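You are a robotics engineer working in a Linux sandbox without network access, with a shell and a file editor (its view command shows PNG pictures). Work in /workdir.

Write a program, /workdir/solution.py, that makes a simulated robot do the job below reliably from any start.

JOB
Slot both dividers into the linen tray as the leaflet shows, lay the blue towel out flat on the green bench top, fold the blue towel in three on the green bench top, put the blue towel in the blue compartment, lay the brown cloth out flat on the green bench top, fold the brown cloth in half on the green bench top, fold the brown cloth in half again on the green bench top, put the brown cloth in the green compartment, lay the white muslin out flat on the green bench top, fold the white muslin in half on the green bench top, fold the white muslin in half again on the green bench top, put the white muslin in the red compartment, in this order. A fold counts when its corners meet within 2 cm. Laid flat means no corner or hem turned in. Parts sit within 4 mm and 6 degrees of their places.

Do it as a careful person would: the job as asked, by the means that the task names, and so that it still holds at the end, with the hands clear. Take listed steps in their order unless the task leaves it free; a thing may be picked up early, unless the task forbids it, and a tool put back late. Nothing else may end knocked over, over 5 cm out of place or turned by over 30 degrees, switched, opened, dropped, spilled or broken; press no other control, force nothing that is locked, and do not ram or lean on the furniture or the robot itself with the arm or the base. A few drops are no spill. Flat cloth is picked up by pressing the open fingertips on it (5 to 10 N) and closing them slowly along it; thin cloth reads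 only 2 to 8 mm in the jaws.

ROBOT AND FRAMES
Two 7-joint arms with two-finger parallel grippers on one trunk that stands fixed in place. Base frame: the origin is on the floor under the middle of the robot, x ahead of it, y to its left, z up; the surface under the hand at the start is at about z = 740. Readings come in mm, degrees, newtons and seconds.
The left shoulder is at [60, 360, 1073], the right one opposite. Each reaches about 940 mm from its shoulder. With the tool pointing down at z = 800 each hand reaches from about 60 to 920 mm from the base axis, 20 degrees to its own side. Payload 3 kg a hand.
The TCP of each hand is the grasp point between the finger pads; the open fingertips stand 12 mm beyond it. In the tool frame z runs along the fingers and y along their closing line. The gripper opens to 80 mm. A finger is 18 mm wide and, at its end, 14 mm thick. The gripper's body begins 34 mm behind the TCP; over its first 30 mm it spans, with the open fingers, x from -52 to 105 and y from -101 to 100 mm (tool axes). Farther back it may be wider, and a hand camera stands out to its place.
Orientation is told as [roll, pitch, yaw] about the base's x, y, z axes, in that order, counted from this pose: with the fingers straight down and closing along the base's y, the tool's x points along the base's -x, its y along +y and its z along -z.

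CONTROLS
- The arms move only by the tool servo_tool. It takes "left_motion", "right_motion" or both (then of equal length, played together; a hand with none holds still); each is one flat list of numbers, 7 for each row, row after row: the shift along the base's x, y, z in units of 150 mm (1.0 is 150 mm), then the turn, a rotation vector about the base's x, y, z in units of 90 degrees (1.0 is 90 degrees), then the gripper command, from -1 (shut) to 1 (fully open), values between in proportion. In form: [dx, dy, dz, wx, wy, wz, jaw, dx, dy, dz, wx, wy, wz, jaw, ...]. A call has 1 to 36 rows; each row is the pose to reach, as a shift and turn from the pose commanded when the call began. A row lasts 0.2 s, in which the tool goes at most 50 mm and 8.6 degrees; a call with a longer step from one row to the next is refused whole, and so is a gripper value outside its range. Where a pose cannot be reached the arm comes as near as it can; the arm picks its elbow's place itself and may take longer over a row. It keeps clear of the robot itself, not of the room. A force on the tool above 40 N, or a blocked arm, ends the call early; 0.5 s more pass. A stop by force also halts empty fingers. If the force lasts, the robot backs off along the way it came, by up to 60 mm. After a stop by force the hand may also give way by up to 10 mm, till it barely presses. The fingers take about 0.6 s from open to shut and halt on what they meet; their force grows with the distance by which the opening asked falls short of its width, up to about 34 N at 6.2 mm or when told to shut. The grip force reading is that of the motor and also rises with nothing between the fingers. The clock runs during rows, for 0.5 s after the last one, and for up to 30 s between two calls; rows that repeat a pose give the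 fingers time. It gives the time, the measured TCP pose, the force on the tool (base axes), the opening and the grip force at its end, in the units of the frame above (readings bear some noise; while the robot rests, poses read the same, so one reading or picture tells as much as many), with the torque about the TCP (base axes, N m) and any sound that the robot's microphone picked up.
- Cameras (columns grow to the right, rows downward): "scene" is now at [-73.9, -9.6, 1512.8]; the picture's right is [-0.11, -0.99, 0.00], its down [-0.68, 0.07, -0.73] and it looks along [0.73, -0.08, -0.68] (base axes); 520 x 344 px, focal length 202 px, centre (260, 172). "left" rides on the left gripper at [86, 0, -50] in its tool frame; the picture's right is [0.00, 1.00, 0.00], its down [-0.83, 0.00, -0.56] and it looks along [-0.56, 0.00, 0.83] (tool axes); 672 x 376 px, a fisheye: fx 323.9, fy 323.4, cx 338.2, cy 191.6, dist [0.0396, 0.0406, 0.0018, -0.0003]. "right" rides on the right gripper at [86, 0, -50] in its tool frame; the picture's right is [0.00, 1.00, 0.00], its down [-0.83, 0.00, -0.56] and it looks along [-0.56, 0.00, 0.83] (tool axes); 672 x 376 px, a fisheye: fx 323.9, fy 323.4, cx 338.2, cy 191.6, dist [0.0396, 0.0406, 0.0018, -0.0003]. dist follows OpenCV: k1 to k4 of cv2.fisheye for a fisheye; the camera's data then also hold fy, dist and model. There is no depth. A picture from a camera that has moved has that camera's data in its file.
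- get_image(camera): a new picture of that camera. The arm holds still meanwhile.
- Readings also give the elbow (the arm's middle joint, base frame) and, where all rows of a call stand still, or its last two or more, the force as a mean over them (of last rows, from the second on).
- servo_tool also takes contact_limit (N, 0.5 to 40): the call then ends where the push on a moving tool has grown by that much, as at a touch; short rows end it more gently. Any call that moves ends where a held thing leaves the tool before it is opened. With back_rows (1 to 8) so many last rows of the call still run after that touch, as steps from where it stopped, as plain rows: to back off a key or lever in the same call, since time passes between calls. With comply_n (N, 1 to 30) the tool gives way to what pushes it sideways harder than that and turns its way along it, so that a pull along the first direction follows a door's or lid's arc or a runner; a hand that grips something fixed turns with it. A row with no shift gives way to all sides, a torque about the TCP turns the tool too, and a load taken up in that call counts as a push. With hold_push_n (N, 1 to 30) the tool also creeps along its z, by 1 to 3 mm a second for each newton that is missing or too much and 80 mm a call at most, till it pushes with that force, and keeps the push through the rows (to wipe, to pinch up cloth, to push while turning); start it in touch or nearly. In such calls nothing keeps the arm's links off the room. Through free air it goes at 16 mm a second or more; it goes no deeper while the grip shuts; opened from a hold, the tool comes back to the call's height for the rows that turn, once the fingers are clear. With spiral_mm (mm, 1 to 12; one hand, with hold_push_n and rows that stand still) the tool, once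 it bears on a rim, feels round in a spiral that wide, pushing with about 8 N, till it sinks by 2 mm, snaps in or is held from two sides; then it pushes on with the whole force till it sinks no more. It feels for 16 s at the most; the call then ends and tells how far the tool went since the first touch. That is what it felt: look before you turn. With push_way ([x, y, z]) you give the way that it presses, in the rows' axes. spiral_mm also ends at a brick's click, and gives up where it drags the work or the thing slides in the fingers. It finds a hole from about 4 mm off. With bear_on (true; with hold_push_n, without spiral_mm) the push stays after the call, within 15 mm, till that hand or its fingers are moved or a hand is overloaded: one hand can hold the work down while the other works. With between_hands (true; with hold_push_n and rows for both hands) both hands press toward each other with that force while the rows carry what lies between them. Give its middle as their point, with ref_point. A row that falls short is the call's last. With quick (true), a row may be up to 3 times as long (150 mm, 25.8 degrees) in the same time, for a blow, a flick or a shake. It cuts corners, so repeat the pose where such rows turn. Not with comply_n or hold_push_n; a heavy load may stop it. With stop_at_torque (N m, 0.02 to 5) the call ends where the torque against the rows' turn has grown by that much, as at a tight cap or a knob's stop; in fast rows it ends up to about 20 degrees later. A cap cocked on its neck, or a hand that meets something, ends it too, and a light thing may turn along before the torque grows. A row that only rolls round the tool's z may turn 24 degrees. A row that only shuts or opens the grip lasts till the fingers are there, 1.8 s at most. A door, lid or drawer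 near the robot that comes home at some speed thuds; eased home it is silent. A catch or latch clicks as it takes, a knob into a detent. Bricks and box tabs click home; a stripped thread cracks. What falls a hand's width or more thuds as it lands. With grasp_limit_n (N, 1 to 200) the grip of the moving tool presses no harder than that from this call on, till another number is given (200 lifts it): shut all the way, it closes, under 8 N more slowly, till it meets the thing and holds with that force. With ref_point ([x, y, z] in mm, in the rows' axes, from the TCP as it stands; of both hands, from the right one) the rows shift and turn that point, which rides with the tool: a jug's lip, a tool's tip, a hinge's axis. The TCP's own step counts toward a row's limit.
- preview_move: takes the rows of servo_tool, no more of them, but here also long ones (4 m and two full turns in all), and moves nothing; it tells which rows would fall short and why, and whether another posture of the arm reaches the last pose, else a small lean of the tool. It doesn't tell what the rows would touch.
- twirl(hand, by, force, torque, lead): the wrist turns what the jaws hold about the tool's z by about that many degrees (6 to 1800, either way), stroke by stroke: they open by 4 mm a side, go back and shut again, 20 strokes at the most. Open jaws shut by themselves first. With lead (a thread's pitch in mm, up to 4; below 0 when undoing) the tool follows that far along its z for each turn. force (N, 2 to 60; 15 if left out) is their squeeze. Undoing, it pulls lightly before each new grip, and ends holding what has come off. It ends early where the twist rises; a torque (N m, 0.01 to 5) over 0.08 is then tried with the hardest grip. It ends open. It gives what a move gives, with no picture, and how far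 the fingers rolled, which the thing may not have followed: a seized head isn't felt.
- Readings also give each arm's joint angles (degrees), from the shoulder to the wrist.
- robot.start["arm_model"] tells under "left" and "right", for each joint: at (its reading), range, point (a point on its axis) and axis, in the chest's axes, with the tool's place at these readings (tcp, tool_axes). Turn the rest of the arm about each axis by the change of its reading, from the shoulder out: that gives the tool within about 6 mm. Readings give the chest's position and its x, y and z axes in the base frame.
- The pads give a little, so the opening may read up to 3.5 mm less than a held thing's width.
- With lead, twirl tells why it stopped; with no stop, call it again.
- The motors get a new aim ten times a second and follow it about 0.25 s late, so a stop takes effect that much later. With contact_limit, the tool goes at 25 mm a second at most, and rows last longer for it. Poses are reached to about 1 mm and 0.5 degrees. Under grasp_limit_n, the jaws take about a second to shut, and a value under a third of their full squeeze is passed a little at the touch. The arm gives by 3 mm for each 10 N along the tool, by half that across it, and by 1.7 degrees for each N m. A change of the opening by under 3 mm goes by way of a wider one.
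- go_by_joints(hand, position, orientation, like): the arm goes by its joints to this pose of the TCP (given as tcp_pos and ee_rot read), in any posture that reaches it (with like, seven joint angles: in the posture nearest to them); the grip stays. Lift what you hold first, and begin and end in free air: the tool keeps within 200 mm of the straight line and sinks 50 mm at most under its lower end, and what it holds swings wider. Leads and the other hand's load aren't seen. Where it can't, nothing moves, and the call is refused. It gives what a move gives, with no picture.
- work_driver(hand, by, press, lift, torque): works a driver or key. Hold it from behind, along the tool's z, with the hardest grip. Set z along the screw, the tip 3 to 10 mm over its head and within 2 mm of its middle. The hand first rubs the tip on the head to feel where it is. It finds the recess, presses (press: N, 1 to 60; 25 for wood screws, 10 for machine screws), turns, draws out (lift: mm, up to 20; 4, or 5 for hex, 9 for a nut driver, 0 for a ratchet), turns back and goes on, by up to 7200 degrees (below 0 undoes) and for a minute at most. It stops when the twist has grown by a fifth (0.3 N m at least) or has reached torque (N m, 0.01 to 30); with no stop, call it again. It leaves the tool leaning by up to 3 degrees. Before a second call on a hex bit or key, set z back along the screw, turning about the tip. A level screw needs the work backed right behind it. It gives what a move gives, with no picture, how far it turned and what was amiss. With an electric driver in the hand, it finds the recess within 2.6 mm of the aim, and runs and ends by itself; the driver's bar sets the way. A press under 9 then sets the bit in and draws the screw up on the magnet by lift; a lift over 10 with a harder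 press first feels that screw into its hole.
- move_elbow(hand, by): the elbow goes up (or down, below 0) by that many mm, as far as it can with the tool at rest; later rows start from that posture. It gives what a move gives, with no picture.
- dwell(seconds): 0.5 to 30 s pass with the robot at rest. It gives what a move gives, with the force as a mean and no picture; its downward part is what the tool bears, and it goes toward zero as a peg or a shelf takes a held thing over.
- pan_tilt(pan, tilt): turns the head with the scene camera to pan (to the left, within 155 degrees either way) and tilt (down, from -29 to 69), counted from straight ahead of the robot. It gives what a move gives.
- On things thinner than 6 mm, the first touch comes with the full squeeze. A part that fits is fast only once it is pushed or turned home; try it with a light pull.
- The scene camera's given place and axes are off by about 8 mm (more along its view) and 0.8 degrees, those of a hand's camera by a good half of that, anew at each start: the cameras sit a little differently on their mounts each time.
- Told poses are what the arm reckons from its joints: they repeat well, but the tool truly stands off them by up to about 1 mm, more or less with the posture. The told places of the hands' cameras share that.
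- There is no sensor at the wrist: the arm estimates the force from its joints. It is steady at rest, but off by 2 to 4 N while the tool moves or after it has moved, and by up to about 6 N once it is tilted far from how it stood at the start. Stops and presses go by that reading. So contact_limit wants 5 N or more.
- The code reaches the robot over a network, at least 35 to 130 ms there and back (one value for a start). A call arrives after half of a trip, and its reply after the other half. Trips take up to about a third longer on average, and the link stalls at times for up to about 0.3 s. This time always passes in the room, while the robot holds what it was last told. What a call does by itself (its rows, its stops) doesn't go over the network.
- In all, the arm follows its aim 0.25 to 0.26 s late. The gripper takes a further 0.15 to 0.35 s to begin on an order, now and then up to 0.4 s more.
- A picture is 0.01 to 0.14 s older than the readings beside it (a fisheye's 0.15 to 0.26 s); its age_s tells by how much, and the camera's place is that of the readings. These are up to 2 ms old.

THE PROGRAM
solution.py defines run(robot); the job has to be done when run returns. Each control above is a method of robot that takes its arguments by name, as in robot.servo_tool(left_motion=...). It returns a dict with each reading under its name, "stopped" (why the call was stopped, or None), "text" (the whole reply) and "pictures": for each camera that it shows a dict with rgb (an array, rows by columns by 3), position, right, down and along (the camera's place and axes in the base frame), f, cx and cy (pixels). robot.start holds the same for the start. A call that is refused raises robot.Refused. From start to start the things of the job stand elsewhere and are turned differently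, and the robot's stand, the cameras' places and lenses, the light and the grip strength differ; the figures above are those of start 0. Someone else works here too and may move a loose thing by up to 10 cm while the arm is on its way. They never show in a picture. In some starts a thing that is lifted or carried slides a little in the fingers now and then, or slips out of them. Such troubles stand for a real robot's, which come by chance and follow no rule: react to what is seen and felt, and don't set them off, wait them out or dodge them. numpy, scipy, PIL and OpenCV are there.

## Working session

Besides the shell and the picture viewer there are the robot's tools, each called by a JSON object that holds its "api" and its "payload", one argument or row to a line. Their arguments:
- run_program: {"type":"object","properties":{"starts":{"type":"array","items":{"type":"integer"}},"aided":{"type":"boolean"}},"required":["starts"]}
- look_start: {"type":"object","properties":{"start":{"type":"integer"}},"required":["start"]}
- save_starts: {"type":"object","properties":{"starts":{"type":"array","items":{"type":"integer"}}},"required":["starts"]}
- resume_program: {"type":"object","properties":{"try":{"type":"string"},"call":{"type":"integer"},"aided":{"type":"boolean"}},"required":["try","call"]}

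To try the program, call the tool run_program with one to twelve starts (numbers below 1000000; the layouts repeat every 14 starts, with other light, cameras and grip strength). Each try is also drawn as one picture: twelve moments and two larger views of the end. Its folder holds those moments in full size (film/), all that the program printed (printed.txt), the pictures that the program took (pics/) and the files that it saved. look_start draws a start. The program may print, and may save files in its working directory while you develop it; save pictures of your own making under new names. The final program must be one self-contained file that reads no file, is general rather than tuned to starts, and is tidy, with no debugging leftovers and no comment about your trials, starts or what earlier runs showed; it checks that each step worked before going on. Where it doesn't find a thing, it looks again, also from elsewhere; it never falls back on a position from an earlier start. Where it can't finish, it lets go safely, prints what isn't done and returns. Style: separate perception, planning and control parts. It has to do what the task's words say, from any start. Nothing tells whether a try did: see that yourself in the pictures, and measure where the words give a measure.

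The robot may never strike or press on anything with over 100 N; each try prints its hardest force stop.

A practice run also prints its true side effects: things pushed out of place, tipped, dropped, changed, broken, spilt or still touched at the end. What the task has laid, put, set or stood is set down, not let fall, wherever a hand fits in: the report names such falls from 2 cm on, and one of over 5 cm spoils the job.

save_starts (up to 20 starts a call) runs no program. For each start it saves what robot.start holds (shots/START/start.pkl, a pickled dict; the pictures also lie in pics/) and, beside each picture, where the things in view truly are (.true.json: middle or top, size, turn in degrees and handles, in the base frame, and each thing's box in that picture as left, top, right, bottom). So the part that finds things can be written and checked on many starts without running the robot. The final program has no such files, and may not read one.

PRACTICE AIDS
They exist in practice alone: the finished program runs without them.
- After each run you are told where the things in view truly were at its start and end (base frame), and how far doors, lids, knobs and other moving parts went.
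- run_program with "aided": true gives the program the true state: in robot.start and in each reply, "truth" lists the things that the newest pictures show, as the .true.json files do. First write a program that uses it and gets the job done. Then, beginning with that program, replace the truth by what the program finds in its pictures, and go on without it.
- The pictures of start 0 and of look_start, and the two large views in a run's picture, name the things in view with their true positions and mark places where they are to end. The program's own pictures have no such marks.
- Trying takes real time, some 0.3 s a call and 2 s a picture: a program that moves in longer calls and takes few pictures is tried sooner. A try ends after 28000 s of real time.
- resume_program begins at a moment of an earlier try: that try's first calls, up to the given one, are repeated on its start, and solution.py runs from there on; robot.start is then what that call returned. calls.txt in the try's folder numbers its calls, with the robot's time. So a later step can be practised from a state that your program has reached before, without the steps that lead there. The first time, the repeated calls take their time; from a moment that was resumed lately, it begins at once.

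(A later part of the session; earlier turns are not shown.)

View /tmp/a.png

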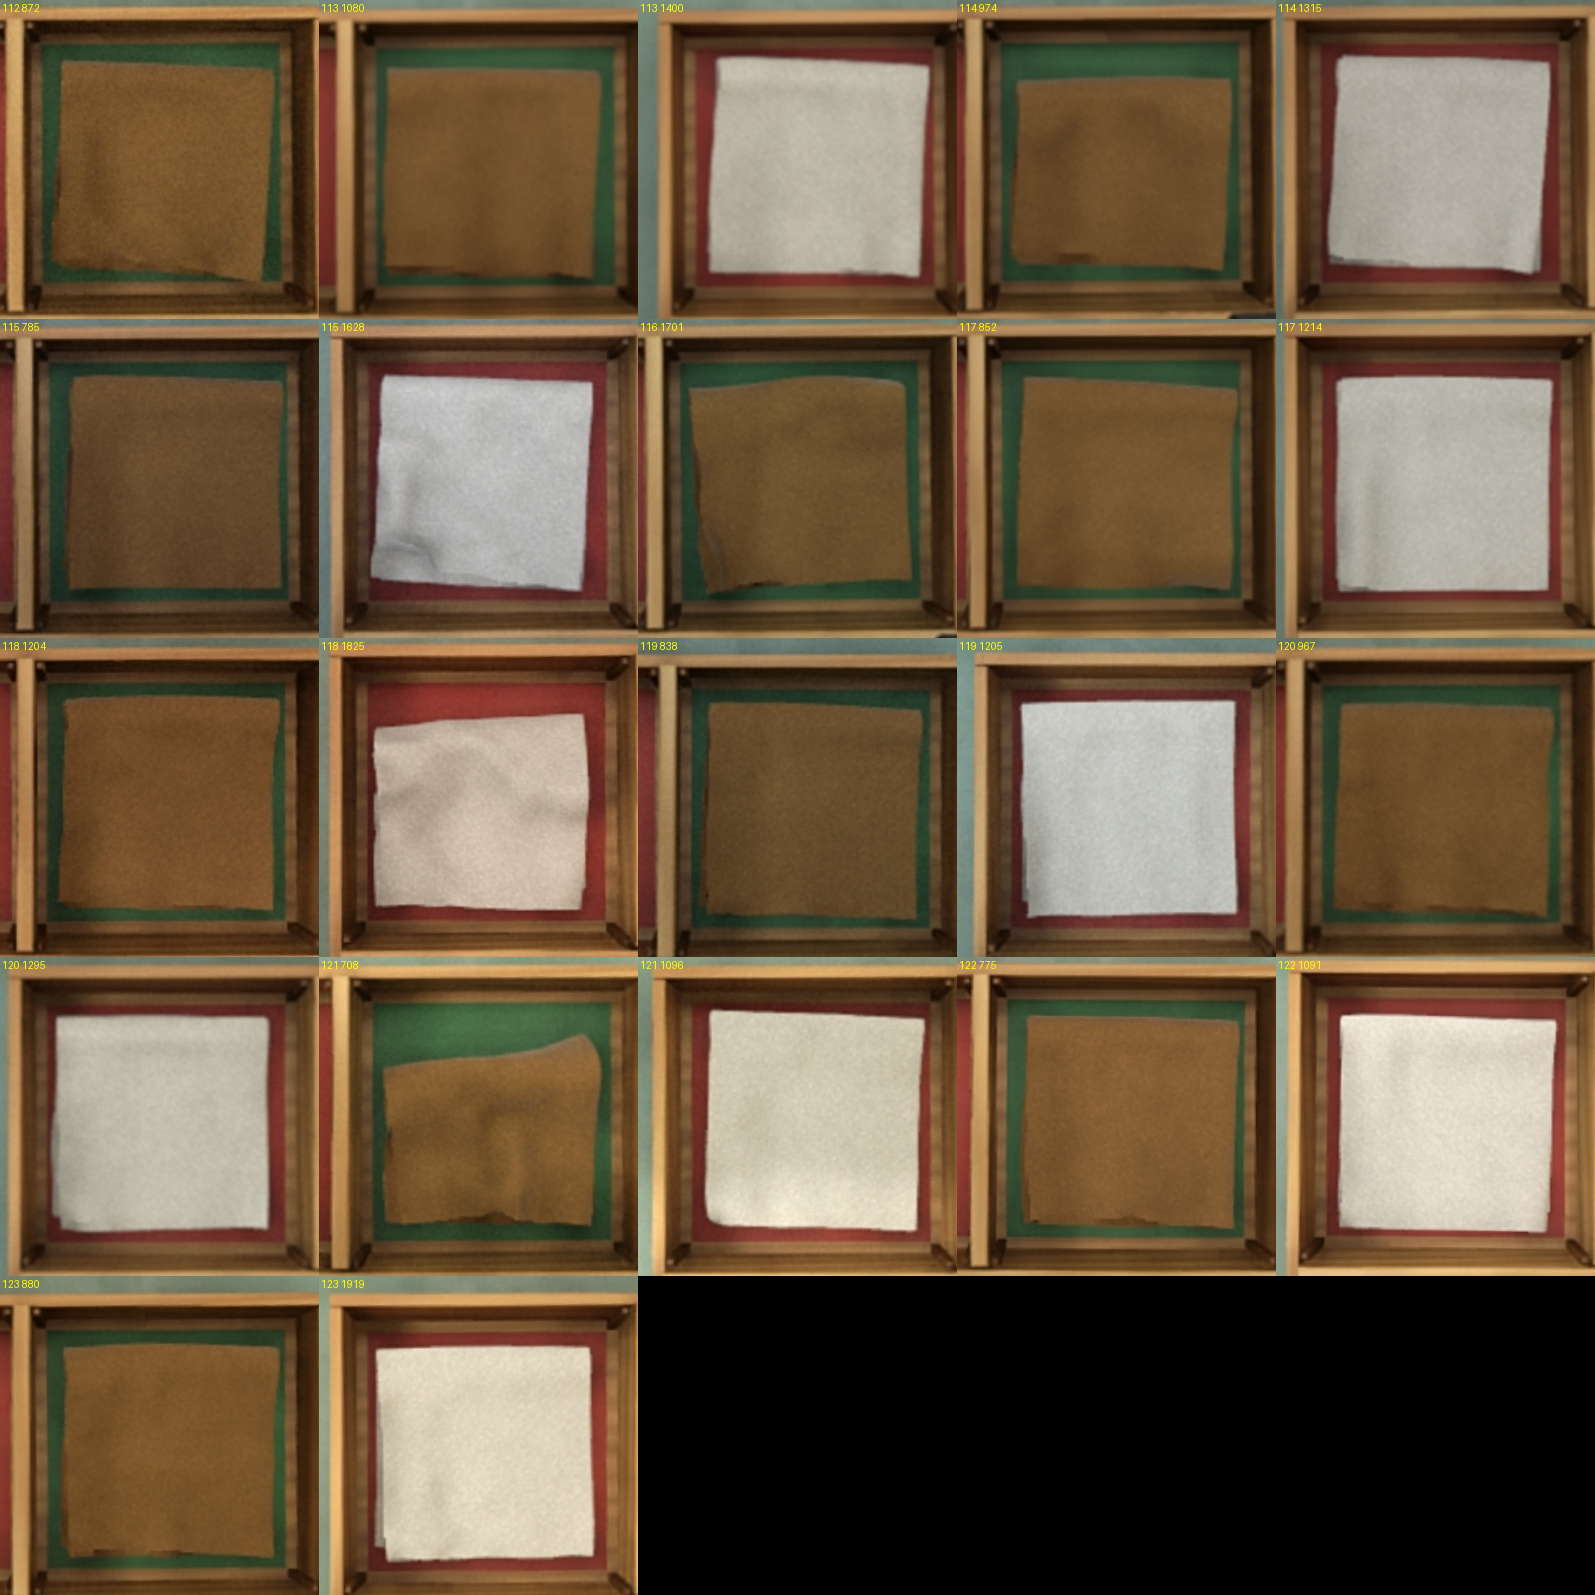

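```bash
cd /workdir/dev; cat p4b_handling.py; sed -n 1,110p p5a_job.py; grep -n "def waiting_pose" -A8 p3*.py; cat e_dev.py; cat e_m.py; cat build.sh
```

```text
class Handling:
    """The hands' moves on what lies flat."""

    def __init__(self, arms):
        self.arms = arms

    def hover(self, poses):
        """Bring hands over their poses, and any other hand out of the way."""
        self.arms.travel({hand: poses[hand].shifted(up=65) if hand in poses else waiting_pose(hand)
                          for hand in HANDS}, BENCH_Z + 130)

    def press(self, poses, force, clear=5.0):
        """From above, set the fingertips on the cloth."""
        arms = self.arms
        arms.follow({hand: [pose.shifted(up=clear)] for hand, pose in poses.items()}, GENTLE)
        arms.follow({hand: [arms.pose[hand]] for hand in poses}, settle=round(clear / 2), hold_push_n=force,
                    push_way=[0, 0, -1])

    def shove(self, paths, clear):
        """Slide a cloth under the fingertips."""
        arms, starts = self.arms, {hand: path[0] for hand, path in paths.items()}
        self.hover(starts)
        self.press(starts, 6.0, clear)
        arms.follow({hand: [pose.at_z(arms.pose[hand].position[2]) for pose in path[1:]]
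                     for hand, path in paths.items()}, SLOW, settle=1, hold_push_n=6.0, push_way=[0, 0, -1])
        arms.go({hand: [drawn_into_reach(hand, arms.pose[hand].shifted(up=60))] for hand in paths})

    def pinch(self, poses, middle, clear=6.0):
        """Pinch the cloth up; a hand that catches nothing tries again, nearer the cloth's middle."""
        arms, empty = self.arms, dict(poses)
        self.hover(poses)
        for _ in range(3):
            self.press(empty, 7.0, clear)
            arms.shut(list(empty))
            log("pinch", {h: (arms.width(h), arms.pose[h].position, round(g.yaw), round(np.linalg.norm(g.lean))) for h, g in empty.items()})  # DEV
            empty = {hand: pose.shifted(10 * unit(middle - pose.xy)).but(opening=min(pose.opening + 14, 76))
                     for hand, pose in empty.items() if arms.width(hand) < 0.8}
            if not empty:
                return
            arms.go({hand: [arms.pose[hand].shifted(up=25), pose.shifted(up=30)]
                     for hand, pose in empty.items()}, GENTLE, settle=2)
        raise Setback("the fingers did not catch it")

    def feel_down(self, hand, pose, clear):
        """From that high, sink slowly to a pose, or till the hand touches."""
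        self.hover({hand: pose.shifted(up=clear)})
        self.arms.go({hand: [pose.shifted(up=clear)]}, GENTLE)
        self.arms.follow({hand: [pose.shifted(up=-2)]}, SLOW, contact_limit=6)

    def slide(self, hand, start, end):
        """Slide a stiff thing of unknown height under the fingertips."""
        arms, pressing = self.arms, {"hold_push_n": 8.0, "push_way": [0, 0, -1]}
        self.feel_down(hand, start, 45.0)
        arms.follow({hand: [arms.pose[hand]]}, settle=4, **pressing)
        arms.follow({hand: [end.at_z(arms.pose[hand].position[2])]}, SLOW, settle=1, **pressing)
        arms.go({hand: [drawn_into_reach(hand, arms.pose[hand].shifted(up=60))]})

    def try_pinch(self, hand, pose, clear):
        """Pinch once, coming down slowly from that high. Gives whether the hand caught something."""
        arms = self.arms
        self.feel_down(hand, pose, clear)
        self.press({hand: arms.pose[hand]}, 7.0)
        arms.shut([hand])
        caught = arms.width(hand) > 0.8
        if not caught:
            self.release([hand], pose.opening)
        return caught

    def release(self, hands, opening, away=(0.0, 0.0)):
        """Open the fingers, clear of the bench, and raise them."""
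        arms = self.arms
        lowest = {hand: BENCH_Z + fingertip_depth(arms.pose[hand]) + 4 for hand in hands}
        arms.follow({hand: [arms.pose[hand].at_z(max(arms.pose[hand].position[2], z)).but(opening=opening)]
                     for hand, z in lowest.items()})
        arms.go({hand: [drawn_into_reach(hand, arms.pose[hand].shifted(away, up=up)) for up in (16, 70)]
                 for hand in hands}, GENTLE)

    def stretch(self, span, most):
        """Part the hands till the cloth between them is taut. Gives the gap to carry it at."""
        self.arms.follow(together([span.but(gap=most).poses()]), SLOW, contact_limit=6)
        return Span.of(self.arms.pose).gap - 6

    def smooth(self, corners, middle, clear):
        """Stroke out to a left and a right corner just above the cloth, and press on them."""
        arms = self.arms
        for strokes in smoothing_strokes(corners, middle):
            self.hover({hand: start for hand, (start, _) in strokes.items()})
            arms.go({hand: [start.shifted(up=clear)] for hand, (start, _) in strokes.items()}, GENTLE)
            self.press({hand: end for hand, (_, end) in strokes.items()}, 7.0, clear)
            arms.go({hand: [arms.pose[hand].shifted(up=60)] for hand in strokes})

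    def clamp(self, paths, thinnest):
        """Take a hem at the bench's edge between the fingers. Gives whether all hands hold enough."""
        arms = self.arms
        starts = {hand: start for hand, (start, _) in paths.items()}
        above = {hand: start.shifted((-12.0, 20.0 * SIDE[hand]), up=90) for hand, start in starts.items()}
        arms.travel({hand: above.get(hand, waiting_pose(hand)) for hand in HANDS})
        arms.go({hand: [start.shifted((-3.0, 0.0), up=14), start] for hand, start in starts.items()}, GENTLE, 1)
        arms.follow({hand: [start.but(opening=0.0)] for hand, start in starts.items()}, settle=1, grasp_limit_n=10)
        arms.follow({hand: [end] for hand, (_, end) in paths.items()}, FEED)
        arms.follow({hand: [arms.pose[hand]] for hand in paths}, grasp_limit_n=200)
        arms.shut(list(paths))
        peek(arms, paths, "clamp")  # DEV
        if all(thinnest < arms.width(hand) < 16 for hand in paths):
            return True
        self.leave_edge(list(paths))
        return False

    def leave_edge(self, hands):
        """Leave what juts over the bench's edge: open wide, and draw back before rising."""
        arms = self.arms
        arms.set_openings({hand: [FULLY_OPEN] for hand in hands})
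        arms.go({hand: [arms.pose[hand].shifted((-55.0, 0.0), up=up) for up in (0, 110)] for hand in hands}, GENTLE)


# ----------------------------------------------------------------------------------------------
# The job
# ----------------------------------------------------------------------------------------------

class Workplace:
    """The robot, and where the bench and the tray stand."""

    def __init__(self, robot):
        self.arms = Arms(robot)
        self.eyes = Eyes(robot, self.arms)
        self.tray = self.bench = self.clear_spot = None

    def survey(self):
        """Find the bench and the tray, and learn how the cameras sit on the hands."""
        for x, aside, tilt in ((600, 0, 20), (520, 120, 28), (600, -120, 20)):
            first = self.eyes.views_from({"left": camera_pose((x, 200 + aside, 1200), 0, tilt),
                                          "right": camera_pose((x, -400 - aside, 1200), 0, tilt)})
            for hand, view in first.items():
                self.eyes.cameras[hand].learn_cast(view)
            tray, bench = spot_tray(first["right"]), spot_bench(first["left"])
            if tray and bench:
                break
        else:
            raise GiveUp("the tray or the bench is not to be seen")
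        views = list(first.values())
        for poses in survey_poses(tray, bench):
            views += self.eyes.views_from(poses).values()
        self.tray, self.bench, error = calibrate(views, list(self.eyes.cameras.values()), tray, bench)
        log("survey", self.tray, self.bench, error, [c.mount for c in self.eyes.cameras.values()])  # DEV
        __import__("pickle").dump((self.tray.__dict__, self.bench.__dict__, {h: c.__dict__ for h, c in self.eyes.cameras.items()}), open("cal.pkl", "wb"))  # DEV
        if error > 1.0:
            raise Setback("the views of the tray do not agree")
        self.arms.travel({"left": waiting_pose("left")})

    def report(self, news):
        print(f"{self.arms.clock:5.0f} s  {news}")

    def persist(self, step, tries, recover=None):
        """Run a step till it meets no setback; the last try's setback is passed on."""
        for _ in range(tries - 1):
            try:
                return step()
            except Setback as setback:
                log("SETBACK", setback)  # DEV
                self.report(f"Trying again: {setback}.")
                self.arms.let_go()
                if recover:
                    recover()
        return step()

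    def view_from(self, pose):
        return self.eyes.views_from({"right": pose})["right"]

    def look_at_tray(self, pose):
        """Bring the tray's frame up to date, and give the view."""
        view = self.view_from(pose)
        tray = find_tray(view, self.tray)
        if tray is None:
            wide = self.view_from(camera_pose(at_height(self.tray.origin, BENCH_Z + 430), 180.0, 5.0))
            self.tray = find_tray(wide, self.tray) or self.tray
            view = self.view_from(pose)
            tray = find_tray(view, self.tray)
        self.tray = tray or self.tray
        log("tray", self.tray, truth("linen tray"))  # DEV
        return view

    def look_into_tray(self, local):
        """Like look_at_tray, from above a place in the tray's frame."""
        return self.look_at_tray(camera_pose(at_height(self.tray.world(local), BENCH_Z + 330), -90.0, 3.0))


class DividerWork:
    """Takes one divider from the bench and slots it into the tray."""
    CARRYING_Z = BENCH_Z + 130

    def __init__(self, place, divider):
        self.place, self.arms, self.divider = place, place.arms, divider
        self.handled, self.heights, self.false_leads = False, itertools.cycle((240, 275)), []

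    def run(self):
        self.place.persist(self.try_once, 10)
        self.place.report(f"The {self.divider.name} sits in its slots.")

    def try_once(self):
        place, divider = self.place, self.divider
        if self.handled:
            view = place.look_at_tray(pose_beside(place.tray))
            if sits_in_slots(view, divider, place.tray):
                return
            if stands_over_slots(view, divider, place.tray):
                self.rescue(divider_place(divider, place.tray))
        rough = self.search()
        place.look_at_tray(pose_above(place.tray.world(divider.place), 240, divider))
        frame = self.find_standing(rough)
        if frame is None and self.handled:
            self.rescue(rough)
            frame = self.find_standing(self.search())
        if frame is None:
            raise Setback(f"the {divider.name} does not stand")
        place.clear_spot = place.clear_spot or frame
        self.handled = True
        self.insert(frame, self.take(divider_grasp(divider, frame)))
        if not sits_in_slots(place.look_at_tray(pose_beside(place.tray)), divider, place.tray):
            raise Setback(f"the {divider.name} does not sit in its slots")
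        log("SEATED", truth(divider.name))  # DEV

    def search(self):
        """Where the divider roughly is, standing or lying."""
p3b_cloth.py:7:def waiting_pose(hand):
p3b_cloth.py-8-    """Where a hand keeps out of the other's way."""
p3b_cloth.py-9-    return camera_pose((500, 540 * SIDE[hand], 1200), 0.0, 18.0)
p3b_cloth.py-10-
p3b_cloth.py-11-
p3b_cloth.py-12-def fingertip_depth(pose):
p3b_cloth.py-13-    """How far the lowest edge of the fingertips lies below the TCP."""
p3b_cloth.py-14-    lean = np.radians(np.linalg.norm(pose.lean))
p3b_cloth.py-15-    return FINGERTIP * np.cos(lean) + 9.0 * np.sin(lean)
LAYOUT=[(500.5,125.8),(649.6,164.5),(479.3,75.6),(406.3,58.1),(554.2,154.3),(605.7,121.4),(549.4,37.2),(477.4,80.9),(623.3,107.9),(582.6,138.3),(481.6,61.6),(532.2,137.7),(480.0,70.7),(406.4,56.1)]
def layout(robot): return int(np.argmin([dist(robot.start['left_tcp_pos'][:2],q) for q in LAYOUT]))
X,Y=np.eye(2)
def scene(p,name,tag=''):
    log(tag)
def feasible(p,paths):
    a=p.arms; rows=a._rows(paths,(400,60),0)
    r=a.robot.preview_move(**{h+'_motion':a._motion(h,rows[:,i]) for i,h in enumerate(paths)})
    ok='fall short' not in r['text']
    if not ok: log('preview',r['text'][:240].replace('\n',' '))
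    return ok
def label(cloth,tip):
    K=truth(cloth.name,'own_corners')
    if K is None: return None
    d=np.linalg.norm(K[:,:2]-tip.xy,axis=1); i=int(np.argmin(d))
    return i if d[i]<14 and K[i][2]<765 else None
def cams(p,name,tag,hands=HANDS):
    for h in hands: p.eyes.view(h)
    scene(p,name,tag)
PEEK=False
def peek(arms,hands,tag):
    log(tag,{h:(arms.width(h),arms.squeeze(h),arms.pose[h].position,np.array(arms.readings[h+'_ft_force'])) for h in hands})
    if PEEK: arms.robot.get_image(camera=list(hands)[-1])
def foldgap(cloth):
    K=truth(cloth.name,'own_corners')
    return None if K is None else [round(dist(K[i],K[j])) for i,j in ((0,1),(2,3),(1,2),(3,0),(0,2),(1,3))]
class TimeUp(BaseException): pass
CAP=1900
_main=main
def main(robot):
    if 'truth' not in robot.start: return _main(robot)
    n=layout(robot); log('LAYOUT',n)
    look=ClothOnBench.look
    def capped(self):
        if _S['t']>CAP: raise TimeUp()
        return look(self)
    ClothOnBench.look=capped
    try: _main(robot)
    except TimeUp: log('TIMEUP')
#!/bin/bash
# build.sh EXPERIMENT.py  -> development build;  build.sh final -> clean file
cd /workdir/dev
if [ "$1" = final ]; then cat p[0-9]*.py | grep -v '# DEV$' > ../solution.py
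else (cat p[0-9]*.py | sed 's/^def run(robot)/def main(robot)/'; cat harness.py; cat "$@" </dev/null) > ../solution.py; fi
python3 -m py_compile ../solution.py && wc -l ../solution.py
```

```bash
cd /workdir; ls runs | tail -30; ls dev
```

```text
037_start10
037_start105
037_start111
037_start2
037_start3
037_start4
037_start5
037_start6
037_start8
037_start9
038_start0
038_start1
038_start10
038_start2
038_start3
038_start4
038_start8
038_start9
039_start112
039_start113
039_start114
039_start115
039_start116
039_start117
039_start118
039_start119
039_start120
039_start121
039_start122
039_start123
base0.py
build.sh
bycall.py
ds.py
e_a.py
e_cal.py
e_dev.py
e_div.py
e_f.py
e_g.py
e_h.py
e_i.py
e_j.py
e_k.py
e_lib.py
e_m.py
e_n.py
e_p.py
e_sq.py
ed.py
final_036.py
harness.py
kinks.py
lg.sh
mkcal.py
mkds.py
mont.py
off.py
offcal.py
p0_head.py
p1_geom.py
p2a_view.py
p2b_tray.py
p2c_cloth.py
p2d_panel.py
p3a_pose.py
p3b_cloth.py
p3c_fold.py
p3d_fallen.py
p4a_arms.py
p4b_handling.py
p5a_job.py
p5b_cloth.py
pk.sh
seq.py
sm.sh
smoke.py
solution_035.py
t_back.py
t_back2.py
t_cal.py
t_cal2.py
t_cal3.py
t_cf.py
t_chk.py
t_chk2.py
t_chk3.py
t_col.py
t_div.py
t_div2.py
t_ear.py
t_f1.py
t_fine.py
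t_flat.py
t_fold.py
t_fv.py
t_ly.py
t_neat.py
t_over.py
t_pair.py
t_pair2.py
t_seg.py
t_sit.py
t_st.py
t_tip.py
t_tray.py
tl.py
```

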